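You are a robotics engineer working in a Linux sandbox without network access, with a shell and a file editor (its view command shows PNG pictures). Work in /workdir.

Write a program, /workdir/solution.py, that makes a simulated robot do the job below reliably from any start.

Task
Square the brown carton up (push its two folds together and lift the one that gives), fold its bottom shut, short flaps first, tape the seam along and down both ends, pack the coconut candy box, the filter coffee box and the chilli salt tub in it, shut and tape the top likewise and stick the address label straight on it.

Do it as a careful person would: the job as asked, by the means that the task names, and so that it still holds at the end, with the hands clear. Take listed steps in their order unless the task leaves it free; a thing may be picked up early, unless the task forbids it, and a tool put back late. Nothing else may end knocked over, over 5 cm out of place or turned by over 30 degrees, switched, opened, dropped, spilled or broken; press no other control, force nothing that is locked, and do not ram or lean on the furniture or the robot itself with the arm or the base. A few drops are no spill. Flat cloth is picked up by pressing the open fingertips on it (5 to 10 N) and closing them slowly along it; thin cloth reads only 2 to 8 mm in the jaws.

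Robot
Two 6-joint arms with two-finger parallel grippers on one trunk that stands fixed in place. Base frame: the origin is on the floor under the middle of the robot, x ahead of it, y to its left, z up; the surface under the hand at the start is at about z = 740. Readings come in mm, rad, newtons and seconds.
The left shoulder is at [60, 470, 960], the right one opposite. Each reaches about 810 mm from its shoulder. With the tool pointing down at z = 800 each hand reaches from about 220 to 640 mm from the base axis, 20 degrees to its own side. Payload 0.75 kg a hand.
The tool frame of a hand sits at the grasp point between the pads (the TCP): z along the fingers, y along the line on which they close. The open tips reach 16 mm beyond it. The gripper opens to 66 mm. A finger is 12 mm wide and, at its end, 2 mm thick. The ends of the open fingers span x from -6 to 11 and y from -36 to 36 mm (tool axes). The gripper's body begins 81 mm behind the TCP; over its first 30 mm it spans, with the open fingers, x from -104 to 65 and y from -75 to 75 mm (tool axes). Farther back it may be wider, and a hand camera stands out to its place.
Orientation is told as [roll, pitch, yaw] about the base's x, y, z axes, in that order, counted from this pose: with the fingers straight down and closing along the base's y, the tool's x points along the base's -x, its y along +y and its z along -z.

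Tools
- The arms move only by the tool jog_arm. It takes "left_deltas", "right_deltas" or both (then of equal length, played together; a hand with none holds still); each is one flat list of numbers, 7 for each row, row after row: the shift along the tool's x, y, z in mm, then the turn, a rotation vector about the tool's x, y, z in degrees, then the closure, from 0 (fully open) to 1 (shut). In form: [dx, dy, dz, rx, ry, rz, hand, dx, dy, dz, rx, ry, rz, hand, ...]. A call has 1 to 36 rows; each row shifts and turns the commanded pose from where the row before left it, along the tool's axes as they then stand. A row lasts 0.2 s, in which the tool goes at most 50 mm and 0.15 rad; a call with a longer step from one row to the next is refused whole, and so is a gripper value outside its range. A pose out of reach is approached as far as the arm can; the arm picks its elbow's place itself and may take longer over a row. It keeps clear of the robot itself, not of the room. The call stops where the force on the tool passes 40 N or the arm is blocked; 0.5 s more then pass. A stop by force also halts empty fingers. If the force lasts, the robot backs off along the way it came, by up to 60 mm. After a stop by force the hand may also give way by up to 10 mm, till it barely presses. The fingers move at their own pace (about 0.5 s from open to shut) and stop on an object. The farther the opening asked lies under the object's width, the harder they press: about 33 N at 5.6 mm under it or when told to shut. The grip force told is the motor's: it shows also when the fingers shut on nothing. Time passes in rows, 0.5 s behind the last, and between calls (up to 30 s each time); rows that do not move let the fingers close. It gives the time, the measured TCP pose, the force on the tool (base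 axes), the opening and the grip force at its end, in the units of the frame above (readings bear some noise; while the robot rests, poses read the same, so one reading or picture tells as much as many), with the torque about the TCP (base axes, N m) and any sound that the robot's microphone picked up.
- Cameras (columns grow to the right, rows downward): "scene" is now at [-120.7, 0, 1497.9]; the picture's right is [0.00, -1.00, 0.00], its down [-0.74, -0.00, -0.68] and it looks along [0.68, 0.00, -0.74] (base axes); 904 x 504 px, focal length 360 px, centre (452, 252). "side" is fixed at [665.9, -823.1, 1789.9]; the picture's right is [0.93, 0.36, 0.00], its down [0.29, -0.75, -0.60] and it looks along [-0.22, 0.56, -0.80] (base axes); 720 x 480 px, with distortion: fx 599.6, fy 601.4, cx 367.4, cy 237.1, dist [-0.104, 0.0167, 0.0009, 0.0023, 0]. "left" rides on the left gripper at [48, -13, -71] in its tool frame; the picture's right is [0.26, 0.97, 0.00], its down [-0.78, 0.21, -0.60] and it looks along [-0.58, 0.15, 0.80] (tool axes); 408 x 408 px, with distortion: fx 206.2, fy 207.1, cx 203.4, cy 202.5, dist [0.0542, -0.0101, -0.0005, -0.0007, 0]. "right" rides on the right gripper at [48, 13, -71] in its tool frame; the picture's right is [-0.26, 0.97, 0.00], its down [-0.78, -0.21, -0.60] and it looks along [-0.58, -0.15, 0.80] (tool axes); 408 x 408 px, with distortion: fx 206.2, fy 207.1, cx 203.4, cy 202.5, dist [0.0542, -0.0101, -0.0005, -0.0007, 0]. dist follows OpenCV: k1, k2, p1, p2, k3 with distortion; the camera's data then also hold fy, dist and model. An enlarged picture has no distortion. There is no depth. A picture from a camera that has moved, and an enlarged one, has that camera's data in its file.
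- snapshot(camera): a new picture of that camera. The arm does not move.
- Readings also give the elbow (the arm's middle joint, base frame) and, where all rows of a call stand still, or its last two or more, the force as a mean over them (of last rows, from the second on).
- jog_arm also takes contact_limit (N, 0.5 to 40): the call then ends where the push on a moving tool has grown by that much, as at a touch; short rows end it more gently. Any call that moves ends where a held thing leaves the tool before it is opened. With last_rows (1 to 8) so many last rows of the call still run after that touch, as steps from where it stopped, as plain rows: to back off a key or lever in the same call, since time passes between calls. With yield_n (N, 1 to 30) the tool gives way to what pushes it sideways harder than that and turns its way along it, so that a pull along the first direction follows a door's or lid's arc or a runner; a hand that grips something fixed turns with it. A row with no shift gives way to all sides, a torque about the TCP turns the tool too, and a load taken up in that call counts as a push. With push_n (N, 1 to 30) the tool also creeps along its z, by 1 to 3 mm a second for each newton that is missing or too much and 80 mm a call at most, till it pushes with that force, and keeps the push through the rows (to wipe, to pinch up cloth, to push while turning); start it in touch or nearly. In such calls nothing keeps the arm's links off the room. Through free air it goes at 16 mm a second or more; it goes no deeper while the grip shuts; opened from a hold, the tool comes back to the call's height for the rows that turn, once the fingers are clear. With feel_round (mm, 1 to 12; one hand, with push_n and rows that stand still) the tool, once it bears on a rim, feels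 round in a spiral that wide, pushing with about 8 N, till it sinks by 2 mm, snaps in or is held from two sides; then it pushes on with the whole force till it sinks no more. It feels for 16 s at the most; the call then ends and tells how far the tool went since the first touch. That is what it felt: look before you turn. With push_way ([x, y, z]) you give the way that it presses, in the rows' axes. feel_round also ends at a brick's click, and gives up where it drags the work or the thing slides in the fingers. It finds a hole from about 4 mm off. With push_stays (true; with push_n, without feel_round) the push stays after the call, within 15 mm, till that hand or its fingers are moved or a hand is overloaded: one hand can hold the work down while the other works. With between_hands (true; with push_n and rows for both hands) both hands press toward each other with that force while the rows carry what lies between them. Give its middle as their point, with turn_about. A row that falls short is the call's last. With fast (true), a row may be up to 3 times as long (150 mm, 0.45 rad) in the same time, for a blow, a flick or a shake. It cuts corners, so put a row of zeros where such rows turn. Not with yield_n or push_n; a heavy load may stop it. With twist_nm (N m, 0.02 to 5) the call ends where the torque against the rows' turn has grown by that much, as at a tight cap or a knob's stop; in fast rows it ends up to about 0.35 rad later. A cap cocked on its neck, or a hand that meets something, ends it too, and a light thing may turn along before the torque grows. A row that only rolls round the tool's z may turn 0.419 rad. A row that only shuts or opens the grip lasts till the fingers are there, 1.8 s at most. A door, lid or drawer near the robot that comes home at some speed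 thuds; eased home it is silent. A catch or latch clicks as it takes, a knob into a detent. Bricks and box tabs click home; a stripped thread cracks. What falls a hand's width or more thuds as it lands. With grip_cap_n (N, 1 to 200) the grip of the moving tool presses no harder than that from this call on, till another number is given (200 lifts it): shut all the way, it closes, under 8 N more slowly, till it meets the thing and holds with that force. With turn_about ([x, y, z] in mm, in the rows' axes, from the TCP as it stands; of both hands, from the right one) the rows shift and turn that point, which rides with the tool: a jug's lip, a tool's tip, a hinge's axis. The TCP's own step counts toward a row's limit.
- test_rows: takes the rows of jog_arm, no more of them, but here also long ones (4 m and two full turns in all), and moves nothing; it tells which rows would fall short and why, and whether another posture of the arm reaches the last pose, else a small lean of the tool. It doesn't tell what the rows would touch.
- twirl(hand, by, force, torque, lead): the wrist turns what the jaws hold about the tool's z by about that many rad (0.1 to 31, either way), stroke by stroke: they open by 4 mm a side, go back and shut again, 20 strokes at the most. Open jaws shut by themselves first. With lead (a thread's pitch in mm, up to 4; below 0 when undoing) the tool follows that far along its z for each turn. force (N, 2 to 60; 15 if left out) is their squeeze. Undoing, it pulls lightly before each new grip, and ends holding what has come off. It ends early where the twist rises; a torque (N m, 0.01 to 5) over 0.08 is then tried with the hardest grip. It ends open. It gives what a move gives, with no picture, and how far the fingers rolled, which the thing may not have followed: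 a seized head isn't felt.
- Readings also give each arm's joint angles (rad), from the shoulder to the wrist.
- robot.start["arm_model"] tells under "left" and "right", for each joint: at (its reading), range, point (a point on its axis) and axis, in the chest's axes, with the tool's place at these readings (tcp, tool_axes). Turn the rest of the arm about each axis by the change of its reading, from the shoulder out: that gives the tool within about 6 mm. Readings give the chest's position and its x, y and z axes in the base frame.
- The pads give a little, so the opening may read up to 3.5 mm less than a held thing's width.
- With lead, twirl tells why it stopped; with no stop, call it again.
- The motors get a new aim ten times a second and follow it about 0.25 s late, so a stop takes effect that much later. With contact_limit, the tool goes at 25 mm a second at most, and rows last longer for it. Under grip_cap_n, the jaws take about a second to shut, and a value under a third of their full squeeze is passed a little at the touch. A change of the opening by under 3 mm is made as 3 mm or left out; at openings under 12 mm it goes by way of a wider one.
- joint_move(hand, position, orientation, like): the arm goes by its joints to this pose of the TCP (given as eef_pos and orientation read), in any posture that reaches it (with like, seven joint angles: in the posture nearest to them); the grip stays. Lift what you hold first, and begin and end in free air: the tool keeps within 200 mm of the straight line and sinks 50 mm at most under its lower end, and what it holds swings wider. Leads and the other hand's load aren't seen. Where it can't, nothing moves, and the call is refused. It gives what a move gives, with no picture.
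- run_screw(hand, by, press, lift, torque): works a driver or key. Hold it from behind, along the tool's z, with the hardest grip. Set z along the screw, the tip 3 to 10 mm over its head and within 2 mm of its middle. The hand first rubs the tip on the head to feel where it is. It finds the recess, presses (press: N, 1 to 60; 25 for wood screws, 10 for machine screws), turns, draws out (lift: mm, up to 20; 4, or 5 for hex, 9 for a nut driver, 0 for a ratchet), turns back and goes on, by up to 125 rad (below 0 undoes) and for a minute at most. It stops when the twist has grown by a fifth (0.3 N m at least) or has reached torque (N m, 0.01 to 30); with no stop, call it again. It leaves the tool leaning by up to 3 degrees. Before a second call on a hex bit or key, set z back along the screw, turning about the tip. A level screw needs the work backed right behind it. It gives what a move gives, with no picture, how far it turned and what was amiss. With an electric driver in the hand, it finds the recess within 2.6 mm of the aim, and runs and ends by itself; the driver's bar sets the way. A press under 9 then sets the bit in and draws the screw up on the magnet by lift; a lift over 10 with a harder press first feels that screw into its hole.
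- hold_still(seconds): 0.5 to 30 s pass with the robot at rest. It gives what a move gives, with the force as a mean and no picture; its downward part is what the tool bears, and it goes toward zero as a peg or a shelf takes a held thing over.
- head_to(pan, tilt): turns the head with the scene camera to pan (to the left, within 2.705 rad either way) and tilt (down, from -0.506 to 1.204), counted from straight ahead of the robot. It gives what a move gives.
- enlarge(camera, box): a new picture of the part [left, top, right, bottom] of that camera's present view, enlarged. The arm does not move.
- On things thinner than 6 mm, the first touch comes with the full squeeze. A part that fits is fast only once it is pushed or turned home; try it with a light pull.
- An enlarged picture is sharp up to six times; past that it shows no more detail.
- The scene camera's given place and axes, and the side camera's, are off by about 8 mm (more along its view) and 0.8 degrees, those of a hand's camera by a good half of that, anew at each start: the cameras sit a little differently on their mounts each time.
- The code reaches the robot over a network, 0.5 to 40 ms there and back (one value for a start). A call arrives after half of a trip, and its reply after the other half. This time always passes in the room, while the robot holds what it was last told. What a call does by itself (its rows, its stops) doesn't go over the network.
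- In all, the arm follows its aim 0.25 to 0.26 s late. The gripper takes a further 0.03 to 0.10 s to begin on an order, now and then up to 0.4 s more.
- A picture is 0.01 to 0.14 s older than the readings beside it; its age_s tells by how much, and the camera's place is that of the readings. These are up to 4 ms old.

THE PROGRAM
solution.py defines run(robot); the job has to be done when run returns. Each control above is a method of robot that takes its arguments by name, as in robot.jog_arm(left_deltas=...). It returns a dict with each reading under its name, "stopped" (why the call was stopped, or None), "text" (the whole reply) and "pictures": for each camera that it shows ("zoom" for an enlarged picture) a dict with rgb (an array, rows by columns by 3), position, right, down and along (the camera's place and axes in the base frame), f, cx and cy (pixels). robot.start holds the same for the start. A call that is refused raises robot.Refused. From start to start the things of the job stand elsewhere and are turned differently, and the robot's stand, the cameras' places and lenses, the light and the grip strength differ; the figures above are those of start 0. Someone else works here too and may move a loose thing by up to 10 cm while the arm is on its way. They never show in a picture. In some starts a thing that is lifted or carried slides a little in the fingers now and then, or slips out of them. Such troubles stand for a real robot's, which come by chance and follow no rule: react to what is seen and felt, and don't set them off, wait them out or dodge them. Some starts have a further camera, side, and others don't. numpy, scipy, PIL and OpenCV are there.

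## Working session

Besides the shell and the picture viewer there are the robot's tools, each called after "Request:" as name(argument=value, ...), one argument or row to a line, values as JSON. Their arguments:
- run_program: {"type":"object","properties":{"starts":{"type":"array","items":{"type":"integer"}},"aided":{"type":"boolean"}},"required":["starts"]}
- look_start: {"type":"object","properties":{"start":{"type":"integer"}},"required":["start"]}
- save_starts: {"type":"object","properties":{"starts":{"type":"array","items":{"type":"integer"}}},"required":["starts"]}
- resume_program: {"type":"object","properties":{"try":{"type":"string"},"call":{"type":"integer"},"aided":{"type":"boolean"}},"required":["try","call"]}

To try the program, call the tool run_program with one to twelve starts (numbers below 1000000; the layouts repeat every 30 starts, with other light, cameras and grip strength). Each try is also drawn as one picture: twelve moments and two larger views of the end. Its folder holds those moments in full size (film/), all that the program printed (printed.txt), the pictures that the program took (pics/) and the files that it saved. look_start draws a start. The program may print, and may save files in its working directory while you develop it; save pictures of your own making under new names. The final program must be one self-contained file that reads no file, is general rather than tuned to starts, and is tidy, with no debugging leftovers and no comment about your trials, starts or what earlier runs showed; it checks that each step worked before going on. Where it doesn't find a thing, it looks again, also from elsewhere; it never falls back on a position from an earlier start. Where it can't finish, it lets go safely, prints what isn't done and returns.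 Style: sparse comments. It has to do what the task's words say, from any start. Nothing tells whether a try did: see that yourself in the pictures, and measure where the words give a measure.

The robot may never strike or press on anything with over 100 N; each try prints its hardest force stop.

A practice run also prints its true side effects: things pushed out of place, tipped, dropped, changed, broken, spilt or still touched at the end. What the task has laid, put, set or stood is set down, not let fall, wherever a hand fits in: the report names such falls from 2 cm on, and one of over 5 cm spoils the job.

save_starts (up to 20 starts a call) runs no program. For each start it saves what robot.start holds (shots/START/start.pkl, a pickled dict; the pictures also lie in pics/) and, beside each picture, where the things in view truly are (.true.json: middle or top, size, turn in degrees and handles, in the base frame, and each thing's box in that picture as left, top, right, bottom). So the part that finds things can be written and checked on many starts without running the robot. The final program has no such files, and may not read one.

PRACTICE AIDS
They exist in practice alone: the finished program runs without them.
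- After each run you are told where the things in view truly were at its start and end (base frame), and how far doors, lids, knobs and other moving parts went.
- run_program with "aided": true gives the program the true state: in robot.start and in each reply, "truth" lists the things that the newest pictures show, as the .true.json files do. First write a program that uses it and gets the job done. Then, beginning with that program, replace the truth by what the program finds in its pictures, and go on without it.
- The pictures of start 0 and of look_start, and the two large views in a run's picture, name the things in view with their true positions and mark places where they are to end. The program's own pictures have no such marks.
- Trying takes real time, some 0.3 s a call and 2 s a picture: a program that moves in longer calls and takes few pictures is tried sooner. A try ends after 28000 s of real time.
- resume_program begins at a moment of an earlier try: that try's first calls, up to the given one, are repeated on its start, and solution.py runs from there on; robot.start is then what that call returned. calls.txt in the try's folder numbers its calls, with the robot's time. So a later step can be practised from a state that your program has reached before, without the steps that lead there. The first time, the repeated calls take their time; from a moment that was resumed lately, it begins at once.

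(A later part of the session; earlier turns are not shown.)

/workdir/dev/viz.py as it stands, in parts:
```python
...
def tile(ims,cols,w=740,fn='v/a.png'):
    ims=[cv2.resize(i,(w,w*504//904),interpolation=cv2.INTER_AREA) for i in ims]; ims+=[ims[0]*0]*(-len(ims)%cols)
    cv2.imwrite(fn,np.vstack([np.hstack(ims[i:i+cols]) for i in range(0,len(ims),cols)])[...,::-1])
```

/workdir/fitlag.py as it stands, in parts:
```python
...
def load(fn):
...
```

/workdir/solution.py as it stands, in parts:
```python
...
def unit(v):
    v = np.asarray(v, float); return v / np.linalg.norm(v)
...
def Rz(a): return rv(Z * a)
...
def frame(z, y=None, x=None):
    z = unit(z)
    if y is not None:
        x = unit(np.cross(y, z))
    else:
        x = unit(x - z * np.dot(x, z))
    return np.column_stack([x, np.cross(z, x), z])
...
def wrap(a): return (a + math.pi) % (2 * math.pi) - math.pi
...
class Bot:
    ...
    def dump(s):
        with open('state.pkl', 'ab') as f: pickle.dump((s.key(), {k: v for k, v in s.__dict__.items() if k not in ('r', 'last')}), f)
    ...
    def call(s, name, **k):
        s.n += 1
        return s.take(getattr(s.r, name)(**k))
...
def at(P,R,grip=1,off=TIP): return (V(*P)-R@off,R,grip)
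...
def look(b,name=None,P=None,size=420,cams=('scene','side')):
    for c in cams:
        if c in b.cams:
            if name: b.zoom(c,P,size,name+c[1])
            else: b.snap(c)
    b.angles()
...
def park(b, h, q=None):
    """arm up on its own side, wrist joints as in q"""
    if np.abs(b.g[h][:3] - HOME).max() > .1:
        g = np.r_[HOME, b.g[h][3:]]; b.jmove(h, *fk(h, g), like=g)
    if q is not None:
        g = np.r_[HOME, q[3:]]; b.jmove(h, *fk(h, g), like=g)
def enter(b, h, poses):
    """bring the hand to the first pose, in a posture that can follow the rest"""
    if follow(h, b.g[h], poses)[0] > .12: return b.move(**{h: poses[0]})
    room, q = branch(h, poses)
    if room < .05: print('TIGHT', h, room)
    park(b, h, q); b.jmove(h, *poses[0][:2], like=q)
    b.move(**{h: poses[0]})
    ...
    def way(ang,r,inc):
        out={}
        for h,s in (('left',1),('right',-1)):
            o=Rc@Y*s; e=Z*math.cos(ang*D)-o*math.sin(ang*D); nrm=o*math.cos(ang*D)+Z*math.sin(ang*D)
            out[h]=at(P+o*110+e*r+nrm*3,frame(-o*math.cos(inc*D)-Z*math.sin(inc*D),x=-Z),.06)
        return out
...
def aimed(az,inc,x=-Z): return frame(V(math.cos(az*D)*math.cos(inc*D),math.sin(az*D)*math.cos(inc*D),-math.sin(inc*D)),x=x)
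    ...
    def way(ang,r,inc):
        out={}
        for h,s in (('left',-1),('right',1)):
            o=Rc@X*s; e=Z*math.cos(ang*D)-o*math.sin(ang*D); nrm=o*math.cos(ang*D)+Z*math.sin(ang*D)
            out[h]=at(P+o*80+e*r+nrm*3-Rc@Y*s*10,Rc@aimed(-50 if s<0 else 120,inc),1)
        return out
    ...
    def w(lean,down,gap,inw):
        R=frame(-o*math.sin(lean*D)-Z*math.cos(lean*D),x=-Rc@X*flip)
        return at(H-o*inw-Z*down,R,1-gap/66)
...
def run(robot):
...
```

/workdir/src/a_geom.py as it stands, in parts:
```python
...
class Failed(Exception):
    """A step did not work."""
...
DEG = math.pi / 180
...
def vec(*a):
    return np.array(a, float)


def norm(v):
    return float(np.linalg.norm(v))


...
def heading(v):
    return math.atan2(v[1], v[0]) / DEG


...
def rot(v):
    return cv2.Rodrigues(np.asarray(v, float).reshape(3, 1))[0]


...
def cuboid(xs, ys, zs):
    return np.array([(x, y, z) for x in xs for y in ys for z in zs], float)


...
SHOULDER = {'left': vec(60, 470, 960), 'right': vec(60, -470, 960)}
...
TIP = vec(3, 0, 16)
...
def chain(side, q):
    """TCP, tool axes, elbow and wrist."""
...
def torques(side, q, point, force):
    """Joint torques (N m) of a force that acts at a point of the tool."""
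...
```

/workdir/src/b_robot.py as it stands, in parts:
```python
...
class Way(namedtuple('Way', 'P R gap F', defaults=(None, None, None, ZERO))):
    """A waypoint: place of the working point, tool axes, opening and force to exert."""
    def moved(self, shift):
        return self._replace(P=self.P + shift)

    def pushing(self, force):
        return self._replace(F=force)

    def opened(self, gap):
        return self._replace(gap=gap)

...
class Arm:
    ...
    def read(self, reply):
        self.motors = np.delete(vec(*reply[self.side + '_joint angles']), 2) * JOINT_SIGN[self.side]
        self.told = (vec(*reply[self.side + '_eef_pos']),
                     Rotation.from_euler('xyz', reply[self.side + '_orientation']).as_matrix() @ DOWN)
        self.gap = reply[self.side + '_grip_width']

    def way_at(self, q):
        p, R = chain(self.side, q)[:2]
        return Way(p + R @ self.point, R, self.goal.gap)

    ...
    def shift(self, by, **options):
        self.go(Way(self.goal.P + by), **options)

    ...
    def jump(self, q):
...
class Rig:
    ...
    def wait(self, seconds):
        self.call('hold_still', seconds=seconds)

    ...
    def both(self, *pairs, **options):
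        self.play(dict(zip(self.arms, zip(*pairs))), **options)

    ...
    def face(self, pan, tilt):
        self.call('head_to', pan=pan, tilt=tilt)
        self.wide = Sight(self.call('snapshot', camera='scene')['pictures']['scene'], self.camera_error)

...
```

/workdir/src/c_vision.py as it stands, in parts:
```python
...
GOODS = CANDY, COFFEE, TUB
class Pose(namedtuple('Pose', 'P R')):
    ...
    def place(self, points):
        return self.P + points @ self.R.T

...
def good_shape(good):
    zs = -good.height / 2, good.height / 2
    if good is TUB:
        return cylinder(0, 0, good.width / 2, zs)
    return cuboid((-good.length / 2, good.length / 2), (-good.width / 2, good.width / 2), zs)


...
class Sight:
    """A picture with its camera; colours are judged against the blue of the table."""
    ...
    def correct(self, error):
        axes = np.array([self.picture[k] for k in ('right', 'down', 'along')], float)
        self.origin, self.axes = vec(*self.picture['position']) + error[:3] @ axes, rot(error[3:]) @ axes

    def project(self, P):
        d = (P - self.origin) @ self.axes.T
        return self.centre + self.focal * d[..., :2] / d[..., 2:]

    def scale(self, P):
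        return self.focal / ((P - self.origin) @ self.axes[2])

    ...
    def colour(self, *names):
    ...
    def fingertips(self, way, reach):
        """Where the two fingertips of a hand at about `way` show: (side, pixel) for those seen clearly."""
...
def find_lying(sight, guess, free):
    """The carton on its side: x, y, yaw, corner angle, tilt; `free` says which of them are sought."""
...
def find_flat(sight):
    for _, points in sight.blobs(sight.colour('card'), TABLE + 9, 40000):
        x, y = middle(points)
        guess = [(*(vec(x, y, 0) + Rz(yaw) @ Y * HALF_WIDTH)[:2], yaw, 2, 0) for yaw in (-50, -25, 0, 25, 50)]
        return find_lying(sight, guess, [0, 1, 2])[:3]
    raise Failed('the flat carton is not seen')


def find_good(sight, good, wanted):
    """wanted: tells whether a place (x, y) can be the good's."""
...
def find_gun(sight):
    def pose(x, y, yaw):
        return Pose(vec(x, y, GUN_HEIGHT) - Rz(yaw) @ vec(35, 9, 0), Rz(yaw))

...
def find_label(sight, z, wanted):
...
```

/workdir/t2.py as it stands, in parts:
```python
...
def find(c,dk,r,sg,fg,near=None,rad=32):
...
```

```bash
cd /workdir; cat > src/d_start.py <<'E'


# ---------------------------------------------------------------- finding the bearings

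HEAD = -.06, .87
SHOWING = [(0, .4, 2.8, -.8, -1.5, -.8), (.1, -.2, 2.4, -1.7, -1.3, -.1), (-.1, .5, 1.9, -1.9, -1.5, -.2),
           (.7, .8, 1.3, -1.9, -1.2, .2), (1, .9, 1.1, -1.3, -1, -.1), (1, .7, 1.6, -.7, -.8, .2),
           (1, .9, .8, 1.2, 1, -1.8), (.4, .1, 1.8, .6, 1.6, -1.8)]
EXPECTED_ERROR = np.r_[6, 6, 9, .01, .01, .01, np.tile(vec(1.4, .6, .6, 3.5, .9, 3.5) * DEG, 2)]


def calibrate(rig):
    """Show the fingertips to the scene camera; solve for its mounting and for the joints' zeros."""
    rig.park()
    rig.face(*HEAD)
    rig.wide.colour('table')
    rig.table_colour = rig.wide.table_colour
    shots = []
    for arm in rig.arms:
        poses = np.array(SHOWING) * JOINT_SIGN[arm.side]
        arm.jump(np.r_[PARKED, poses[0, 3:]])
        for q in poses:
            arm.jump(q)
            shots.append((arm, arm.motors, arm.gap, rig.look(arm.now.P, 230)))
        arm.park()

    def assume(x):
        rig.camera_error, rig.left.zero, rig.right.zero = np.split(x * EXPECTED_ERROR, 3)
        for *_, sight in shots:
            sight.correct(rig.camera_error)
        return [arm.way_at(motors + arm.zero).opened(gap) for arm, motors, gap, _ in shots]

    def misses(x, seen):
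        return np.concatenate([(sight.project(way.P + way.R[:, 1] * side * way.gap / 2) - u) / sight.scale(way.P)
                               for way, (*_, sight), tips in zip(assume(x), shots, seen) for side, u in tips] + [x * .7])

    x = np.zeros(18)
    for reach in (45, 15, 6):
        seen = [sight.fingertips(way, reach) for way, (*_, sight) in zip(assume(x), shots)]
        for loss in ('soft_l1', 'cauchy'):
            x = least_squares(misses, x, loss=loss, f_scale=2, max_nfev=15, args=(seen,)).x
    counts = [sum(len(tips) for tips, shot in zip(seen, shots) if shot[0] is arm) for arm in rig.arms]
    spread = np.median(np.abs(misses(x, seen)[:-18]))
    print('cal', counts, spread.round(2), rig.camera_error[:3].round(1), (rig.left.zero / DEG).round(1), (rig.right.zero / DEG).round(1))  # DEV
    rig.wide.correct(rig.camera_error)
    for arm in rig.arms:
        arm.plan = arm.motors + arm.zero
        arm.goal = arm.now
    if min(counts) < 7 or spread > 2:
        raise Failed('the fingertips were not seen well enough')


def search(rig, find, near=None, height=260):
    """Look for a thing about the place where it should be, then everywhere, then with the arms and the head moved."""
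    if near is not None:
        try:
            return find(rig.look(near, height))
        except Failed:
            pass
    try:
        return find(rig.look(vec(430, -80, TABLE), 760))
    except Failed:
        pass
    for pan in (.3, -.4):
        rig.face(pan, HEAD[1])
        try:
            return find(rig.look(vec(430, 700 * pan, TABLE), 760))
        except Failed as failure:
            reason = failure
        finally:
            rig.face(*HEAD)
    raise reason


class Job:
    """What is known of the things."""

    def __init__(self, rig):
        self.rig, self.left, self.right = rig, rig.left, rig.right
        self.work = self.box = self.gun_home = self.label = self.lying = None
        self.goods = {}


def survey(job):
    rig = job.rig
    job.work = vec(max(365, search(rig, find_table_edge) + 102), -235, TABLE)
    job.gun_home = search(rig, find_gun)
    job.label = search(rig, lambda sight: find_label(sight, LABEL_HEIGHT, lambda p: p[1] > -50))
    for good in GOODS:
        job.goods[good] = search(rig, lambda sight: find_good(sight, good, lambda p: p[1] > -250))
    compare(job)  # DEV
E
cat > src/e_erect.py <<'E'


# ---------------------------------------------------------------- squaring the carton up

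def free_strip(job):
    """Between which y the table is free where the carton is worked on."""
    goods = [pose.place(good_shape(good)) for good, pose in job.goods.items()]
    left = np.vstack(goods + [job.label.place(cuboid((-35, 86), (-60, 60), (0,)))])
    right = job.gun_home.place(np.vstack([GUN_HANDLE, GUN_ROLL, GUN_ROLLER]))
    return (max(right[right[:, 0] < job.work[0] + 160, 1], default=-600),
            min(left[left[:, 0] < job.work[0] + 160, 1], default=300))


def see_flat(job):
    x, y, yaw = search(job.rig, find_flat)
    job.lying = vec(x, y, yaw, 2, 0)
    return Pose(vec(x, y, TABLE), Rz(yaw))


def see_lying(job, corners, free=(0, 1, 2, 3)):
    guess = [np.r_[job.lying[:3], corner, 0] for corner in corners]
    job.lying = find_lying(job.rig.look(vec(job.lying[0], job.lying[1] - 40, TABLE + 60), 420), guess, list(free))
    print('lying', job.lying.round(1), truth_lying(job))  # DEV
    return Pose(vec(*job.lying[:2], TABLE), Rz(job.lying[2])), job.lying[3]


def make_room(job):
    """Slide the flat carton, under two fingertips, to where both folds can be got at."""
    rig = job.rig
    low, high = free_strip(job)
    low, high = low + 274 + 75, high - 113 - 60
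    goal = vec(job.work[0] + 10, np.clip(-100, low, high) if low < high else (low + high) / 2, TABLE)
    print('strip', low, high, goal)  # DEV

    def presses(pose, z, force=ZERO):
        return (Way(pose.at(0, 80, z), pose.R @ aimed(-60, 55), 0, force),
                Way(pose.at(0, -225, z), pose.R @ aimed(45, 70), 0, force))

    for attempt in range(4):
        flat = see_flat(job)
        print('flat', job.lying.round(1), truth_lying(job))  # DEV
        if norm(flat.P - goal) < 12 + 6 * attempt and abs(flat.yaw) < 4 + 2 * attempt:
            return
        stations = [Pose(flat.P + (goal - flat.P) * u, Rz(flat.yaw * (1 - u))) for u in np.linspace(0, 1, 5)]
        drag = unit(goal - flat.P) * 2.5
        ways = [presses(flat, 130), presses(flat, 45)]
        rig.enter(ways + [presses(s, 8) for s in stations])
        rig.both(ways[1])
        if norm(see_flat(job).P - flat.P) < 15:
            rig.both(presses(flat, 8), presses(flat, 8, -Z * 8), step=12)
            rig.both(*[presses(s, 8, drag - Z * 8) for s in stations], step=12, turn=.05, hold=1)
            rig.both(presses(stations[-1], 25), step=15)
        rig.both([Way(arm.goal.P + Z * 110) for arm in rig.arms])
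        rig.park()
    raise Failed('the flat carton did not slide')


def crack(job):
    """Push the two folds together and lift the right one until the walls have parted."""
    rig = job.rig
    flat = see_flat(job)
    along = flat.R @ Y
    anchor = Way(flat.at(0, 113, 0), flat.R @ frame(vec(0, -sin(24), -cos(24)), -X), 0)

    def pair(force, angle, lean, radius=164):
        P = flat.at(0, -110 - radius * cos(angle), radius * sin(angle))
        return (anchor.pushing(-along * force - Z * 8),
                Way(P, flat.R @ aimed(90, 90 - lean), 0, unit(anchor.P - P) * force - Z * 3 * (angle == 0)))

    def outside(by, z):
        return [Way(w.P + along * by * s + Z * z, w.R, 0) for w, s in zip(pair(0, 0, 28), (1, -1))]

    rig.enter([outside(16, 130), outside(16, 0), pair(0, 12, 4), pair(0, 66, 15)])
    rig.both(outside(16, 45))
    if norm(see_flat(job).P - flat.P) > 8:
        raise Failed('the carton has been moved')
    rig.both(outside(16, 0), step=15)
    rig.both([w.pushing(-Z * 3) for w in outside(16, 0)], pair(5, 0, 28), pair(10, 0, 28), pair(10, 12, 28), step=10)
    for sweep in range(6):
        rig.both(*[pair(16 + 2 * sweep, 12, lean) for lean in np.linspace(30, 4, 16)[::1 - sweep % 2 * 2]], turn=.05)
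        print('sweep', sweep, lags(job))  # DEV
        if see_lying(job, (2, 8, 15), range(5))[1] > 8:
            break
    else:
        rig.both(pair(5, 0, 28), outside(16, 10), step=10)
        raise Failed('the folds did not give')
    rig.both(pair(12, 25, 15), pair(8, 40, 15), pair(6, 55, 15), pair(5, 66, 15), step=15, hold=3)
    print('top', lags(job), truth_lying(job))  # DEV
    rig.both(pair(5, 55, 15), pair(4, 40, 15), pair(3, 28, 15), pair(0, 24, 15, 185), step=15)
    job.right.shift(Z * 30 - along * 20)
    if see_lying(job, (20, 35, 50))[1] < 18:
        raise Failed('the carton fell flat again')


def notch(wall, angle, dip, beyond=0, push=0, gap=40):
    """The right hand with the raised fold between its fingertips; wall: the pose of the wall on the table."""
    R = wall.R @ frame(vec(0, cos(dip), -sin(dip)), -X)
    slope = max(angle, dip)
    out = wall.R @ vec(0, -cos(slope), sin(slope))
    fold = wall.at(0, -110 - (163 + beyond) * cos(angle), 10 + (163 + beyond) * sin(angle))
    P = fold + R[:, 1] * gap / 2 - out * gap * cos(dip) / sin(slope)
    return Way(P, R, gap, wall.R @ vec(0, sin(angle), cos(angle)) * push)


def square(job):
    """Raise the wall past upright, so that it springs back to square."""
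    rig, left, right = job.rig, job.left, job.right
    start, corner = see_lying(job, (job.lying[3],))
    goal = vec(job.work[0] + 10, -170, TABLE)

    def wall(u):
        return Pose(start.P + (goal - start.P) * u, Rz(start.yaw * (1 - u)))

    def prop(pose, angle, lean, z):
        R = pose.R @ frame(vec(0, -sin(lean), -cos(lean)), -X)
        return Way(pose.at(0, 113 - max(z, 0) * cos(angle) / sin(angle), z), R, 0, pose.R @ Y * -4)

    rise = [(prop(wall(u), angle, lean, z), notch(wall(u), angle, 55, 2 if angle < 90 else -2, 3))
            for angle, u, lean, z in ((40, 0, 24, -2), (55, 0, 24, -1), (65, .1, 28, 6), (70, .5, 36, 10),
                                      (75, 1, 42, 12), (87, 1, 46, 14), (98, 1, 50, 16)) if angle > corner]
    end = wall(1)
    over = [notch(end, angle, 58 + (angle - 104) / 2, -5).pushing(Y * 2) for angle in np.linspace(104, 138, 5)]
    back = [notch(end, angle, 58, beyond) for angle, beyond in ((122, 5), (110, 10), (95, 20), (85, 35), (75, 70))]
    first = notch(start, corner, 62)
    near = first.moved(start.R @ vec(0, -30, 15))
    right.shift(Z * 60)
    right.enter([near.moved(Z * 70), first] + [pair[1] for pair in rise] + over + back)
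    rig.both((prop(start, 90, 24, -2).moved(Y * 5).pushing(ZERO), near))
    right.go(first, step=15)
    rig.both(*rise, step=15)
    print('risen', lags(job), truth_lying(job))  # DEV
    rig.both((prop(end, 90, 50, 25).moved(Y * 25).pushing(ZERO), over[0]), step=10)
    left.shift(vec(0, 105, 115))
    right.go(*over[1:], step=15)
    rig.wait(8)
    print('over', lags(job), truth_lying(job))  # DEV
    right.go(*back, step=15)
    job.lying[:3] = *goal[:2], 0
    if abs(see_lying(job, (75, 90, 105))[1] - 90) > 12:
        raise Failed('the carton is not square')
E
cat > dev/tail.py <<'E'


# ================================================================ DEV
import pickle, glob, time, traceback
from PIL import Image
np.set_printoptions(precision=2, suppress=True, linewidth=200)
TRUTH = {}
_call = Rig.call
def _counted(self, tool, **k):
    self.n = getattr(self, 'n', 0) + 1
    r = _call(self, tool, **k)
    self.t = r.get('time', getattr(self, 't', 0))
    for t in r.get('truth') or []: TRUTH[t['name'].replace('brown carton ', '')] = t
    if r.get('stopped'): print('STOP', self.n, r['stopped'][:90])
    for l in r.get('text', '').split('\n'):
        if 'heard' in l.lower(): self.heard = getattr(self, 'heard', []) + [l[7:40]]
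    for h in SHOULDER:
        if h + '_wrist_force' in r: getattr(self, h).F = vec(*r[h + '_wrist_force'])
    return r
Rig.call = _counted
def truth(job):
    if 'truth' in job.rig.robot.start: job.rig.call('snapshot', camera='scene')
    return TRUTH
def truth_lying(job):
    T = truth(job)
    if 'brown carton' not in T: return ''
    c = T['brown carton']; return f"| true {c['centre']} {c['yaw'] + 90} tilt {c['tilt']} wall {T['left wall']['now']}"
def truth_box(job):
    T = truth(job)
    if 'brown carton' not in T: return ''
    c = T['brown carton']; P = (vec(*T['left wall']['centre']) + vec(*T['right wall']['centre'])) / 2
    f = lambda e: [round(T[f'{n} {e} flap']['now']) for n in ('back', 'left', 'front', 'right')]
    return f"| true {P.round()} {wrap(c['yaw'] + 90, 180)} tilt {c['tilt']} wall {T['left wall']['now']} bot {f('bottom')} top {f('top')}"
def lags(job):
    h = getattr(job.rig, 'heard', []); job.rig.heard = []
    return ' '.join(f"{a.side[0]} {(a.now.P - a.goal.P).round()} w{a.gap:.0f}" for a in job.rig.arms) + (f' {h}' if h else '')
def compare(job):
    T = truth(job); out = []
    for n, p in [(g.name, p) for g, p in job.goods.items()] + [('red tape gun', job.gun_home), ('address label', job.label)]:
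        if n in T: out.append(f"{n.split()[1]} {(p.P - T[n]['centre'])[:2].round(1)} {wrap(heading(p.R[:, 0]) - T[n]['yaw'], 90):.1f}")
    print('errors', *out, 'work', job.work)
def shot(job, name, P=None, size=420, side=True):
    P = job.work + Z * 100 if P is None else P
    Image.fromarray(job.rig.look(P, size).rgb).save(name + 'c.png')
    c = SIDE.get('c')
    if c and side:
        s = Sight(dict(c, rgb=None), np.zeros(6)); u = s.project(P); h = vec(1.5, 1) * size * s.scale(P) / 2
        box = np.r_[np.maximum(u - h, 0), np.minimum(u + h, (720, 480))]
        Image.fromarray(job.rig.call('enlarge', camera='side', box=[int(v) for v in box])['pictures']['zoom']['rgb']).save(name + 'i.png')
SIDE = {}
def plain(v):
    if isinstance(v, Pose): return ('@pose', v.P, v.R)
    if isinstance(v, Way): return ('@way', *v)
    if isinstance(v, Good): return ('@good', v.name)
    if isinstance(v, Sight): return ('@sight', dict(v.picture, rgb=v.rgb[..., :0]))
    if isinstance(v, dict): return {plain(k): plain(x) for k, x in v.items()}
    return v
def unplain(v):
    if isinstance(v, tuple) and v and isinstance(v[0], str):
        if v[0] == '@pose': return Pose(*v[1:])
        if v[0] == '@way': return Way(*v[1:])
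        if v[0] == '@good': return [g for g in GOODS if g.name == v[1]][0]
        if v[0] == '@sight': return Sight(v[1], np.zeros(6))
    if isinstance(v, dict): return {unplain(k): unplain(x) for k, x in v.items()}
    return v
def objs(job): return job, job.rig, job.left, job.right
def mark(job, name):
    job.rig.wait(.5)
    st = [plain({k: v for k, v in o.__dict__.items() if k not in ('rig', 'robot', 'left', 'right', 'arms')}) for o in objs(job)]
    with open('state2.pkl', 'ab') as f: pickle.dump((job.rig.t, np.r_[job.left.motors, job.right.motors], st, TRUTH, SIDE), f)
    print('MARK', name, job.rig.n, 't', round(job.rig.t))
def restore(job):
    t = job.rig.robot.start['time']; key = np.r_[job.left.motors, job.right.motors]
    for fn in sorted(glob.glob('../*/state2.pkl'), reverse=True):
        with open(fn, 'rb') as f:
            while True:
                try: t1, k1, st, T, S = pickle.load(f)
                except EOFError: break
                if abs(t1 - t) < .3 and np.abs(k1 - key).max() < .003:
                    for o, d in zip(objs(job), st): o.__dict__.update(unplain(d))
                    TRUTH.update(T); SIDE.update(S); job.rig.wide.correct(job.rig.camera_error); return
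    raise SystemExit('NOT RESTORED')
def stages(robot, *fs):
    job = Job(Rig(robot)); job.done = []
    if robot.start['time'] > 0: restore(job)
    else:
        for arm in job.rig.arms: arm.sent = (arm.told[0] + Z * 9, DOWN)
        if 'side' in robot.start['pictures']: SIDE['c'] = dict(robot.start['pictures']['side'], rgb=None)
    for i, f in enumerate(fs):
        if i < len(job.done): continue
        try: f(job)
        except Failed as e:
            print('FAILED', f.__name__, e, lags(job), truth_box(job), [f'{l.name}:{l.lineno}' for l in traceback.extract_tb(e.__traceback__)[1:4]]); shot(job, 'fail'); return
        job.done = job.done + [f.__name__]; mark(job, f.__name__)
def bearings(job): calibrate(job.rig); survey(job)
E
cat > mk2.sh <<'E'
#!/bin/bash
# ./mk2.sh "stage, stage, ..." [extra files]
st="$1"; shift
cat src/[a-y]_*.py dev/tail.py "$@" > solution.py
echo "def run(robot): stages(robot, $st)" >> solution.py
python3 -c "import solution"
E
chmod +x mk2.sh; ./mk2.sh "bearings, make_room, crack, square"
```

```text
(no output)
```

Request:
run_program(
  starts=[0,16,11],
  aided=true,
)

```text
start 0: the program ran to its end; ended at 129 s after 108 calls; force stops 0; side effects: none; picture: runs/050_start0/film.png
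truly, at the start (base frame, mm): brown carton middle [382.0, -109.0, 742.0], turned -57.0 degrees; coconut candy box middle [323.0, 93.0, 757.0], turned 1.0 degrees; brown carton inside top [345.0, -133.0, 823.0], turned -57.0 degrees; filter coffee box middle [441.0, 300.0, 760.0], turned -16.0 degrees; chilli salt tub middle [332.0, 209.0, 763.0], turned -111.0 degrees; address label middle [472.0, 144.0, 815.0], turned -115.0 degrees; brown carton left wall middle [366.0, -84.0, 748.0], turned to 2.0 degrees (shut 90.0, open 0.0); brown carton left top flap middle [440.0, -37.0, 748.0], turned to 0.0 degrees (shut 90.0, open 0.0); brown carton left bottom flap middle [292.0, -131.0, 748.0], turned to 0.0 degrees (shut 90.0, open 0.0); brown carton front top flap middle [459.0, -60.0, 742.0], turned to 0.0 degrees (shut 90.0, open 0.0); brown carton front bottom flap middle [305.0, -158.0, 742.0], turned to 0.0 degrees (shut 90.0, open 0.0); brown carton back wall middle [468.0, -244.0, 751.0], turned to 178.0 degrees (shut 90.0, open 0.0); brown carton back top flap middle [545.0, -195.0, 751.0], turned to 0.0 degrees (shut 90.0, open 0.0); brown carton back bottom flap middle [391.0, -293.0, 751.0], turned to 0.0 degrees (shut 90.0, open 0.0); brown carton right wall middle [484.0, -269.0, 745.0], turned to 2.0 degrees (shut 90.0, open 0.0); brown carton right top flap middle [558.0, -222.0, 745.0], turned to -0.0 degrees (shut 90.0, open 0.0)
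truly, at the end (base frame, mm): brown carton middle [374.0, -148.0, 742.0], turned -89.0 degrees; coconut candy box middle [320.0, 85.0, 757.0], turned -1.0 degrees; brown carton inside top [329.0, -149.0, 823.0], turned -89.0 degrees; filter coffee box middle [441.0, 300.0, 760.0], turned -16.0 degrees; chilli salt tub middle [332.0, 209.0, 763.0], turned -111.0 degrees; address label middle [472.0, 144.0, 815.0], turned -115.0 degrees; brown carton left wall middle [372.0, -35.0, 824.0], turned to 90.8 degrees (shut 90.0, open 0.0); brown carton right wall middle [375.0, -259.0, 824.0], turned to 90.8 degrees (shut 90.0, open 0.0); brown carton left top flap middle [459.0, -34.0, 824.0], turned to 0.0 degrees (shut 90.0, open 0.0); brown carton left bottom flap middle [284.0, -37.0, 824.0], turned to 0.0 degrees (shut 90.0, open 0.0); label feeder middle [496.0, 133.0, 777.0], turned -115.0 degrees; brown carton back wall middle [373.0, -146.0, 905.0], turned to 89.2 degrees (shut 90.0, open 0.0); brown carton right top flap middle [463.0, -257.0, 824.0], turned to -0.0 degrees (shut 90.0, open 0.0); brown carton right bottom flap middle [288.0, -260.0, 824.0], turned to -0.0 degrees (shut 90.0, open 0.0); brown carton back top flap middle [465.0, -144.0, 905.0], turned to 0.0 degrees (shut 90.0, open 0.0); brown carton back bottom flap middle [282.0, -147.0, 905.0], turned to 0.0 degrees (shut 90.0, open 0.0)
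truly, parts that move: brown carton left wall turns from 90 (shut) to 0 (open) degrees: 2 at the start, 2 to 134.7 on the way, 90.8 at the end; brown carton left top flap turns from 90 (shut) to 0 (open) degrees: 0 at the start, 0 to 0 on the way, 0 at the end; brown carton left bottom flap turns from 90 (shut) to 0 (open) degrees: 0 at the start, 0 to 0 on the way, 0 at the end; brown carton front top flap turns from 90 (shut) to 0 (open) degrees: 0 at the start, 0 to 0 on the way, 0 at the end; brown carton front bottom flap turns from 90 (shut) to 0 (open) degrees: 0 at the start, 0 to 0.1 on the way, 0.1 at the end; brown carton back wall turns from 90 (shut) to 0 (open) degrees: 178 at the start, 45.3 to 178 on the way, 89.2 at the end; brown carton back top flap turns from 90 (shut) to 0 (open) degrees: 0 at the start, 0 to 0 on the way, 0 at the end; brown carton back bottom flap turns from 90 (shut) to 0 (open) degrees: 0 at the start, 0 to 0 on the way, 0 at the end
cal [15, 13] 0.6 [ 1.7 -4.9 -3.9] [ 0.2 -0.2 -0.1 -3.6 -3.3 -1. ] [ 0.2 -0.   0.9 -3.4 -0.6 -3.9]
errors candy [ 6.6 -6.9] 0.0 coffee [10.5 -8.9] 0.0 salt [ 9.6 -7.4] 21.0 tape [-1.5 -6.3] -2.0 label [ 7.7 -9.7] -0.8 work [ 365. -235.  740.]
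MARK bearings 48 t 48
strip -75.52809140491428 -112.878834742726 [375.  -94.2 740. ]
flat [ 386.2 -117.7   31.5    2.     0. ] | true [382.0, -109.0, 742.0] 33.0 tilt 0 wall 2.0
flat [380.1 -90.6   1.    2.    0. ] | true [377.0, -83.0, 742.0] 2.0 tilt 0 wall 2.0
MARK make_room 67 t 72
sweep 0 l [-2. -1. -2.] w0 r [ 3. -1.  2.] w0
lying [386.2 -91.5   2.2  10.6   0. ] | true [380.0, -83.0, 742.0] 3.0 tilt 0 wall 12.9
top l [-3. -3. -1.] w0 r [-1.  4.  2.] w0 | true [379.0, -86.0, 743.0] 2.0 tilt 1 wall 70.6
lying [382.2 -91.5   1.8  20.    0. ] | true [379.0, -84.0, 742.0] 2.0 tilt 0 wall 21.2
MARK crack 88 t 97
lying [382.7 -91.5   1.5  20.    0. ] | true [379.0, -84.0, 742.0] 2.0 tilt 0 wall 21.2
risen l [ 8. -5. 19.] w0 r [-1.  4.  1.] w40 | true [382.0, -162.0, 763.0] -1.0 tilt 9 wall 109.6
over l [0. 2. 1.] w0 r [-2.  7.  3.] w40 | true [374.0, -148.0, 742.0] 1.0 tilt 0 wall 134.7
lying [ 376.  -156.5   -0.2   91.1    0. ] | true [374.0, -148.0, 742.0] 1.0 tilt 0 wall 90.8
MARK square 108 t 128

start 16: the program ran to its end; ended at 82 s after 81 calls; force stops 1, the hardest at 40 N; side effects: none; picture: runs/050_start16/film.png
truly, at the start (base frame, mm): brown carton middle [450.0, -120.0, 742.0], turned -90.0 degrees; coconut candy box middle [414.0, 209.0, 757.0], turned 0.0 degrees; brown carton inside top [405.0, -120.0, 823.0], turned -90.0 degrees; filter coffee box middle [431.0, 281.0, 760.0], turned 179.0 degrees; chilli salt tub middle [314.0, 302.0, 763.0], turned 32.0 degrees; address label middle [555.0, 160.0, 815.0], turned -90.0 degrees; brown carton left bottom flap middle [363.0, -90.0, 748.0], turned to 0.0 degrees (shut 90.0, open 0.0); brown carton front bottom flap middle [359.0, -120.0, 742.0], turned to 0.0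 degrees (shut 90.0, open 0.0); brown carton left wall middle [450.0, -90.0, 748.0], turned to 2.0 degrees (shut 90.0, open 0.0); brown carton back bottom flap middle [359.0, -280.0, 751.0], turned to 0.0 degrees (shut 90.0, open 0.0); brown carton left top flap middle [537.0, -90.0, 748.0], turned to 0.0 degrees (shut 90.0, open 0.0); brown carton back wall middle [450.0, -280.0, 751.0], turned to 178.0 degrees (shut 90.0, open 0.0); brown carton right bottom flap middle [363.0, -310.0, 745.0], turned to -0.0 degrees (shut 90.0, open 0.0); brown carton front top flap middle [541.0, -120.0, 742.0], turned to 0.0 degrees (shut 90.0, open 0.0); label feeder middle [581.0, 160.0, 777.0], turned -90.0 degrees; brown carton right wall middle [450.0, -310.0, 745.0], turned to 2.0 degrees (shut 90.0, open 0.0)
truly, at the end (base frame, mm): brown carton middle [379.0, -98.0, 742.0], turned -91.0 degrees; coconut candy box middle [414.0, 209.0, 757.0], turned 0.0 degrees; brown carton inside top [334.0, -97.0, 823.0], turned -91.0 degrees; filter coffee box middle [431.0, 281.0, 760.0], turned 179.0 degrees; chilli salt tub middle [314.0, 302.0, 763.0], turned 32.0 degrees; address label middle [555.0, 160.0, 815.0], turned -90.0 degrees; brown carton left wall middle [379.0, -68.0, 748.0], turned to 2.0 degrees (shut 90.0, open 0.0); brown carton right wall middle [376.0, -288.0, 745.0], turned to 2.0 degrees (shut 90.0, open 0.0); brown carton left top flap middle [466.0, -69.0, 748.0], turned to 0.0 degrees (shut 90.0, open 0.0); brown carton back wall middle [377.0, -258.0, 751.0], turned to 178.0 degrees (shut 90.0, open 0.0); brown carton left bottom flap middle [292.0, -67.0, 748.0], turned to 0.0 degrees (shut 90.0, open 0.0); brown carton right top flap middle [464.0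, -289.0, 745.0], turned to -0.0 degrees (shut 90.0, open 0.0); brown carton right bottom flap middle [289.0, -287.0, 745.0], turned to -0.0 degrees (shut 90.0, open 0.0); brown carton front top flap middle [470.0, -99.0, 742.0], turned to 0.0 degrees (shut 90.0, open 0.0); brown carton front bottom flap middle [287.0, -97.0, 742.0], turned to 0.0 degrees (shut 90.0, open 0.0); brown carton back top flap middle [468.0, -259.0, 751.0], turned to 0.0 degrees (shut 90.0, open 0.0)
truly, parts that move: brown carton left bottom flap turns from 90 (shut) to 0 (open) degrees: 0 at the start, 0 to 0 on the way, 0 at the end; brown carton front bottom flap turns from 90 (shut) to 0 (open) degrees: 0 at the start, 0 to 0 on the way, 0 at the end; brown carton left wall turns from 90 (shut) to 0 (open) degrees: 2 at the start, 2 to 2 on the way, 2 at the end; brown carton back bottom flap turns from 90 (shut) to 0 (open) degrees: 0 at the start, 0 to 0 on the way, 0 at the end; brown carton left top flap turns from 90 (shut) to 0 (open) degrees: 0 at the start, 0 to 0 on the way, 0 at the end; brown carton back wall turns from 90 (shut) to 0 (open) degrees: 178 at the start, 178 to 178 on the way, 178 at the end; brown carton right bottom flap turns from 90 (shut) to 0 (open) degrees: -0 at the start, -0 to -0 on the way, -0 at the end; brown carton front top flap turns from 90 (shut) to 0 (open) degrees: 0 at the start, 0 to 0 on the way, 0 at the end
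cal [14, 13] 0.68 [11.6  5.2 -0.6] [ 0.6 -0.3 -0.1 -3.1 -0.9  3. ] [ 1.  -0.2  0.4 -4.   0.2 -0.8]
errors candy [ 5.4 -3.1] 1.0 coffee [ 5.9 -3.1] 1.0 salt [ 5.6 -2.7] -32.0 tape [ 0.2 -2. ] 0.0 label [ 5.8 -4.2] -0.2 work [ 365. -235.  740.]
MARK bearings 48 t 49
strip -120.284404760077 6.9425916488755774 [ 375. -100.  740.]
flat [ 452.8 -124.4   -0.5    2.     0. ] | true [450.0, -120.0, 742.0] 0.0 tilt 0 wall 2.0
flat [ 380.3 -101.4   -1.2    2.     0. ] | true [379.0, -98.0, 742.0] -1.0 tilt 0 wall 2.0
MARK make_room 67 t 70
STOP 78 stopped in row 5 (left hand): the force on the tool passed its limit at 40 N (the readings
FAILED crack stopped in row 5 (left hand): the force on the tool passed its limit at 40 N (the readings are from after the stop); the commanded pose is now the measured one l [0. 0. 0.] w0 r [0. 0. 0.] w0 | true [ 378. -178.  746.] -1.0 tilt 0 wall 2.0 bot [0, 0, 0, 0] top [0, 0, 0, 0] ['crack:822', 'both:336', 'play:331']

start 11: the program crashed; ended at 52 s after 55 calls; force stops 0; side effects: none; picture: runs/050_start11/film.png
truly, at the start (base frame, mm): brown carton middle [447.0, -99.0, 742.0], turned -83.0 degrees; coconut candy box middle [392.0, 90.0, 757.0], turned -6.0 degrees; brown carton inside top [402.0, -104.0, 823.0], turned -83.0 degrees; filter coffee box middle [498.0, 270.0, 760.0], turned -174.0 degrees; chilli salt tub middle [526.0, 96.0, 763.0], turned -132.0 degrees; address label middle [658.0, 167.0, 815.0], turned -79.0 degrees; brown carton back bottom flap middle [376.0, -269.0, 751.0], turned to 0.0 degrees (shut 90.0, open 0.0); brown carton front bottom flap middle [356.0, -110.0, 742.0], turned to 0.0 degrees (shut 90.0, open 0.0); brown carton back wall middle [467.0, -257.0, 751.0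], turned to 178.0 degrees (shut 90.0, open 0.0); brown carton left bottom flap middle [356.0, -80.0, 748.0], turned to 0.0 degrees (shut 90.0, open 0.0); brown carton left wall middle [443.0, -69.0, 748.0], turned to 2.0 degrees (shut 90.0, open 0.0); brown carton back top flap middle [557.0, -246.0, 751.0], turned to 0.0 degrees (shut 90.0, open 0.0); brown carton front top flap middle [537.0, -87.0, 742.0], turned to 0.0 degrees (shut 90.0, open 0.0); brown carton left top flap middle [530.0, -58.0, 748.0], turned to 0.0 degrees (shut 90.0, open 0.0); leaflet middle [764.0, -168.0, 873.0], turned -91.0 degrees
truly, at the end (base frame, mm): brown carton middle [447.0, -99.0, 742.0], turned -83.0 degrees; coconut candy box middle [392.0, 90.0, 757.0], turned -6.0 degrees; brown carton inside top [402.0, -104.0, 823.0], turned -83.0 degrees; filter coffee box middle [498.0, 270.0, 760.0], turned -174.0 degrees; chilli salt tub middle [526.0, 96.0, 763.0], turned -132.0 degrees; address label middle [658.0, 167.0, 815.0], turned -79.0 degrees; brown carton back bottom flap middle [376.0, -269.0, 751.0], turned to 0.0 degrees (shut 90.0, open 0.0); brown carton back wall middle [467.0, -257.0, 751.0], turned to 178.0 degrees (shut 90.0, open 0.0); brown carton back top flap middle [557.0, -246.0, 751.0], turned to 0.0 degrees (shut 90.0, open 0.0); brown carton front bottom flap middle [356.0, -110.0, 742.0], turned to 0.0 degrees (shut 90.0, open 0.0); red tape gun middle [576.0, -530.0, 769.0], turned 2.0 degrees; brown carton left bottom flap middle [356.0, -80.0, 748.0], turned to 0.0 degrees (shut 90.0, open 0.0); brown carton left wall middle [443.0, -69.0, 748.0], turned to 2.0 degrees (shut 90.0, open 0.0); brown carton front top flap middle [537.0, -87.0, 742.0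], turned to 0.0 degrees (shut 90.0, open 0.0)
truly, parts that move: brown carton back bottom flap turns from 90 (shut) to 0 (open) degrees: 0 at the start, 0 to 0 on the way, 0 at the end; brown carton front bottom flap turns from 90 (shut) to 0 (open) degrees: 0 at the start, 0 to 0 on the way, 0 at the end; brown carton back wall turns from 90 (shut) to 0 (open) degrees: 178 at the start, 178 to 178 on the way, 178 at the end; brown carton left bottom flap turns from 90 (shut) to 0 (open) degrees: 0 at the start, 0 to 0 on the way, 0 at the end; brown carton left wall turns from 90 (shut) to 0 (open) degrees: 2 at the start, 2 to 2 on the way, 2 at the end; brown carton back top flap turns from 90 (shut) to 0 (open) degrees: 0 at the start, 0 to 0 on the way, 0 at the end; brown carton front top flap turns from 90 (shut) to 0 (open) degrees: 0 at the start, 0 to 0 on the way, 0 at the end; brown carton left top flap turns from 90 (shut) to 0 (open) degrees: 0 at the start, 0 to 0 on the way, 0 at the end
cal [14, 15] 0.73 [-2.1  1.5  2.3] [ 0.2  0.   0.2 -2.2 -1.7 -0.3] [-0.5  0.2  0.3 -1.   1.3 -0.4]
Traceback (most recent call last):
  File "solution.py", line 975, in stages
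    try: f(job)
         ~^^^^^
  File "solution.py", line 979, in bearings
    def bearings(job): calibrate(job.rig); survey(job)
                                           ~~~~~~^^^^^
  File "solution.py", line 743, in survey
    job.goods[good] = search(rig, lambda sight: find_good(sight, good, lambda p: p[1] > -250))
                      ~~~~~~^^^^^^^^^^^^^^^^^^^^^^^^^^^^^^^^^^^^^^^^^^^^^^^^^^^^^^^^^^^^^^^^^^
  File "solution.py", line 725, in search
    raise reason
  File "solution.py", line 720, in search
    return find(rig.look(vec(430, 700 * pan, TABLE), 760))
  File "solution.py", line 743, in <lambda>
    job.goods[good] = search(rig, lambda sight: find_good(sight, good, lambda p: p[1] > -250))
                                                ~~~~~~~~~^^^^^^^^^^^^^^^^^^^^^^^^^^^^^^^^^^^^
  File "solution.py", line 614, in find_good
    raise Failed(f'the {good.name} is not seen')
<run_path>.Failed: the coconut candy box is not seen

During handling of the above exception, another exception occurred:

Traceback (most recent call last):
  File "solution.py", line 980, in run
    def run(robot): stages(robot, bearings, make_room, crack, square)
                    ~~~~~~^^^^^^^^^^^^^^^^^^^^^^^^^^^^^^^^^^^^^^^^^^^
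  File "solution.py", line 977, in stages
    print('FAILED', f.__name__, e, lags(job), truth_box(job), [f'{l.name}:{l.lineno}' for l in traceback.extract_tb(e.__traceback__)[1:4]]); shot(job, 'fail'); return
                                              ~~~~~~~~~^^^^^
  File "solution.py", line 915, in truth_box
    c = T['brown carton']; P = (vec(*T['left wall']['centre']) + vec(*T['right wall']['centre'])) / 2
                                                                      ~^^^^^^^^^^^^^^
KeyError: 'right wall'
```

```bash
cd /workdir; cat > t10.py <<'E'
import pickle,sys
exec(open('src/a_geom.py').read()+open('src/b_robot.py').read()+open('src/c_vision.py').read())
np.set_printoptions(precision=2,suppress=True,linewidth=200)
import os
if not os.path.exists('v/anch.pkl'):
  A={}
  for s in (16,3,8,21):
    d=f'runs/049_start{s}/'; out,ref,T,cams,am=pickle.load(open(d+'cal.pkl','rb'))
    mk=lambda c:Sight(dict(c,rgb=cv2.imread(d+c['name']+'.png')[...,::-1].copy()),np.zeros(6))
    S=[mk(c) for n,c in ref[:3]]; an=[]
    add=lambda S,P,Q: an.append((dict(S.picture,rgb=None),S.project(P),Q))
    for g in GOODS: add(S[0],find_good(S[0],g,lambda p:True).P,vec(*T[g.name]['centre']))
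    add(S[0],find_label(S[0],815,lambda p:True).P,vec(*T['address label']['centre']))
    G=find_gun(S[2]); t=T['red tape gun']; add(S[2],G.P,vec(*t['centre']))
    x,y,yaw=find_flat(S[1]); t=T['brown carton']; add(S[1],vec(x,y,742),vec(*t['centre']))
    obs=[]
    for r in out:
        for cn,c in r['pics'].items():
            s_=mk(c); tips=s_.fingertips(Way(r['p']+r['R']@TIP,r['R'],r['w']),40)
            obs+=[(r['h'],r['g'],r['way'],r['w'],cn,dict(c,rgb=None),side,u) for side,u in tips]
    A[s]=an,obs
  pickle.dump(A,open('v/anch.pkl','wb'))
A=pickle.load(open('v/anch.pkl','rb'))
def grav(h,q):
    w,t,c=(torques(h,q,p,-Z) for p in (-Z*200,-Z*100,vec(-40,0,-110)))
    t1=.6*(chain(h,q)[2]-SHOULDER[h])@rot(Z*q[0])[:,0]/1000+.5*w[1]+t[1]
    return vec(0,t1,.3*w[2]+t[2],c[3],c[4],c[5])
sig=dict(off=np.ones(6)*.04,comp=np.ones(6)*.15,back=np.ones(6)*.01,sgn=np.ones(6)*.01,tool=np.ones(3)*4,base=vec(5,5,5,.01,.01,.01),gain=np.ones(6)*.02,link=np.ones(2)*3)
def fit(s,use,anchor=1):
    an,obs=A[s]; G=[grav(o[0],o[1]) for o in obs]; SS=[Sight(o[5],np.zeros(6)) for o in obs]; SA=[Sight(a[0],np.zeros(6)) for a in an]
    sg=np.r_[[8,8,12,.014,.014,.014]*2,np.concatenate([sig[k] for k in use]*2)]
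    def parts(x,h):
        i=12+(len(x)-12)//2*(h=='right'); o={k:0*v for k,v in sig.items()}
        for k in use: n=len(sig[k]); o[k]=x[i:i+n]; i+=n
        return o
    def f(y):
        x=y*sg; e=[]; P={h:parts(x,h) for h in SHOULDER}
        for (h,g,way,w,cn,c,side,u),gr,S in zip(obs,G,SS):
            o=P[h]; q=g+o['off']+o['comp']*gr+o['back']*way+o['sgn']*np.tanh(gr/.005)+o['gain']*(g-vec(0,0,1.6,0,0,0))
            p,R,el,wr=chain(h,q); B=rot(o['base'][3:]); Sh=SHOULDER[h]
            p=p+unit(el-Sh)*o['link'][0]+unit(wr-el)*o['link'][1]; p=Sh+B@(p+R@(o['tool']+TIP+Y*side*w/2)-Sh)+o['base'][:3]
            S.correct(x[:6] if cn=='scene' else x[6:12]); e+=list((S.project(p)-u)/S.scale(p))
        a=[]
        for S,(c,u,Q) in zip(SA,an): S.correct(x[:6]); a+=list((S.project(Q)-u)/S.scale(Q))
        return np.r_[e,np.array(a)*anchor,y*.7]
    r=least_squares(f,np.zeros(len(sg)),loss='soft_l1',f_scale=1.5,max_nfev=12); r=least_squares(f,r.x,loss='cauchy',f_scale=3,max_nfev=10); e=r.fun[:len(obs)*2]; x=r.x*sg
    print(s,use,'n',len(obs),sum(o[4]=='side' for o in obs),'cost %.0f mad %.2f'%(r.cost,np.median(abs(e))*1.48),'anchor rms %.1f'%np.sqrt((r.fun[len(e):len(e)+12]**2).mean()/anchor**2))
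    if len(sys.argv)>2:
        for h in SHOULDER:
            o=parts(x,h); print('  ',h,*[f'{k} {(o[k]/DEG if k not in ("tool","link","base") else o[k]).round(2)}' for k in use])
for s in A:
    for use in eval(sys.argv[1]): fit(s,use,2)
E
time python3 t10.py "[['off'],['off','comp'],['off','back'],['off','sgn'],['off','gain'],['off','tool'],['off','base'],['off','link']]"
```

```text
16 ['off'] n 94 27 cost 288 mad 1.21 anchor rms 0.9
16 ['off', 'comp'] n 94 27 cost 275 mad 1.18 anchor rms 0.8
16 ['off', 'back'] n 94 27 cost 271 mad 1.12 anchor rms 0.8
16 ['off', 'sgn'] n 94 27 cost 280 mad 1.14 anchor rms 0.9
16 ['off', 'gain'] n 94 27 cost 252 mad 1.01 anchor rms 0.6
16 ['off', 'tool'] n 94 27 cost 263 mad 1.17 anchor rms 0.7
16 ['off', 'base'] n 94 27 cost 250 mad 1.06 anchor rms 0.3
16 ['off', 'link'] n 94 27 cost 280 mad 1.16 anchor rms 0.9
3 ['off'] n 88 28 cost 314 mad 1.34 anchor rms 0.7
3 ['off', 'comp'] n 88 28 cost 292 mad 1.09 anchor rms 0.6
3 ['off', 'back'] n 88 28 cost 293 mad 1.10 anchor rms 0.7
3 ['off', 'sgn'] n 88 28 cost 312 mad 1.29 anchor rms 0.7
3 ['off', 'gain'] n 88 28 cost 293 mad 1.13 anchor rms 0.6
3 ['off', 'tool'] n 88 28 cost 298 mad 1.22 anchor rms 0.6
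3 ['off', 'base'] n 88 28 cost 279 mad 0.97 anchor rms 0.4
3 ['off', 'link'] n 88 28 cost 300 mad 1.22 anchor rms 0.6
8 ['off'] n 94 38 cost 219 mad 1.11 anchor rms 1.0
8 ['off', 'comp'] n 94 38 cost 201 mad 1.02 anchor rms 0.7
8 ['off', 'back'] n 94 38 cost 206 mad 1.07 anchor rms 0.6
8 ['off', 'sgn'] n 94 38 cost 211 mad 1.04 anchor rms 0.7
8 ['off', 'gain'] n 94 38 cost 194 mad 1.03 anchor rms 0.5
8 ['off', 'tool'] n 94 38 cost 199 mad 1.17 anchor rms 0.5
8 ['off', 'base'] n 94 38 cost 191 mad 0.95 anchor rms 0.4
8 ['off', 'link'] n 94 38 cost 212 mad 1.04 anchor rms 1.3
21 ['off'] n 90 34 cost 214 mad 1.12 anchor rms 0.6
21 ['off', 'comp'] n 90 34 cost 194 mad 0.90 anchor rms 0.4
21 ['off', 'back'] n 90 34 cost 201 mad 0.79 anchor rms 0.6
21 ['off', 'sgn'] n 90 34 cost 207 mad 0.95 anchor rms 0.6
21 ['off', 'gain'] n 90 34 cost 189 mad 0.90 anchor rms 0.4
21 ['off', 'tool'] n 90 34 cost 196 mad 0.87 anchor rms 0.5
21 ['off', 'base'] n 90 34 cost 190 mad 0.96 anchor rms 0.3
21 ['off', 'link'] n 90 34 cost 200 mad 0.93 anchor rms 0.6<string>:562: RuntimeWarning: invalid value encountered in divide

real	3m41.265s
user	3m39.346s
sys	0m0.557s
```

```bash
cd /workdir; time python3 t10.py "[['off','base','tool','comp','back']]" 1 2>&1 | cut -c1-330
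```

```text
16 ['off', 'base', 'tool', 'comp', 'back'] n 94 27 cost 223 mad 0.82 anchor rms 0.3
   left off [ 0.79 -0.84 -0.19 -3.25 -0.71  2.66] base [-4.43 -0.09 -2.79 -0.   -0.    0.  ] tool [-1.1   0.27 -2.44] comp [-0.    0.5   1.4   7.17 -1.57 -2.34] back [ 0.03 -0.01 -0.06 -0.11  0.09 -0.04]
   right off [ 0.65 -1.62  0.28 -3.98  0.53 -0.76] base [-3.16  9.95 -3.99 -0.01 -0.    0.  ] tool [-0.72  0.41 -0.97] comp [ 0.    1.27 -0.1  -1.03  0.31 -6.51] back [ 0.   -0.03 -0.04  0.06 -0.04  0.79]
3 ['off', 'base', 'tool', 'comp', 'back'] n 88 28 cost 248 mad 0.83 anchor rms 0.4
   left off [-1.42  0.99 -0.96  3.25 -0.46  0.42] base [-5.97 -2.04  3.88 -0.01  0.01 -0.  ] tool [-0.01 -0.62 -1.96] comp [ -0.    -0.37   0.96 -11.39  -3.24   1.79] back [-0.08 -0.05 -0.06 -0.42  0.12  0.31]
   right off [-1.11 -1.04  0.4   2.38  0.04  0.54] base [-6.15  5.77 -2.74  0.01 -0.01 -0.  ] tool [-0.5  -0.33 -3.2 ] comp [-0.    1.62 -0.05  0.21 -4.15 -4.94] back [-0.09  0.02 -0.06 -0.04  0.07  0.08]
8 ['off', 'base', 'tool', 'comp', 'back'] n 94 38 cost 170 mad 0.80 anchor rms 0.4
   left off [-1.8  -0.32  0.04  4.04 -0.22 -1.59] base [ 1.08 -2.35  0.65  0.    0.   -0.  ] tool [-1.25 -0.16 -1.99] comp [-0.   -0.28  1.4   3.51 -2.27 -1.28] back [-0.05  0.04  0.05 -0.09  0.03  0.05]
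   right off [-0.73 -1.2   0.23  2.29 -0.11  1.52] base [-5.07  3.54  2.45 -0.   -0.   -0.  ] tool [-0.51  0.35 -2.19] comp [-0.    0.96  1.18 -2.72 -7.26  1.92] back [-0.03  0.01  0.02  0.12 -0.12  0.27]
21 ['off', 'base', 'tool', 'comp', 'back'] n 90 34 cost 167 mad 0.68 anchor rms 0.3
   left off [ 1.16  0.12 -0.54 -3.56  1.03 -2.34] base [-1.51  0.54  1.62 -0.01 -0.    0.  ] tool [-0.48 -0.42 -0.25] comp [-0.    0.08  1.08  1.68 -1.06 -1.97] back [-0.02 -0.14 -0.11 -0.01  0.04  0.08]
   right off [ 1.06 -1.03  0.35 -3.38  0.44 -6.06] base [-0.88  5.38 -5.62  0.   -0.02  0.  ] tool [-0.43  0.18 -1.02] comp [ 0.    1.24 -0.1   1.   -1.65 -3.11] back [-0.05  0.08 -0.01 -0.03 -0.03  0.53]
real	0m57.100s
user	1m2.900s
sys	0m0.131s
```

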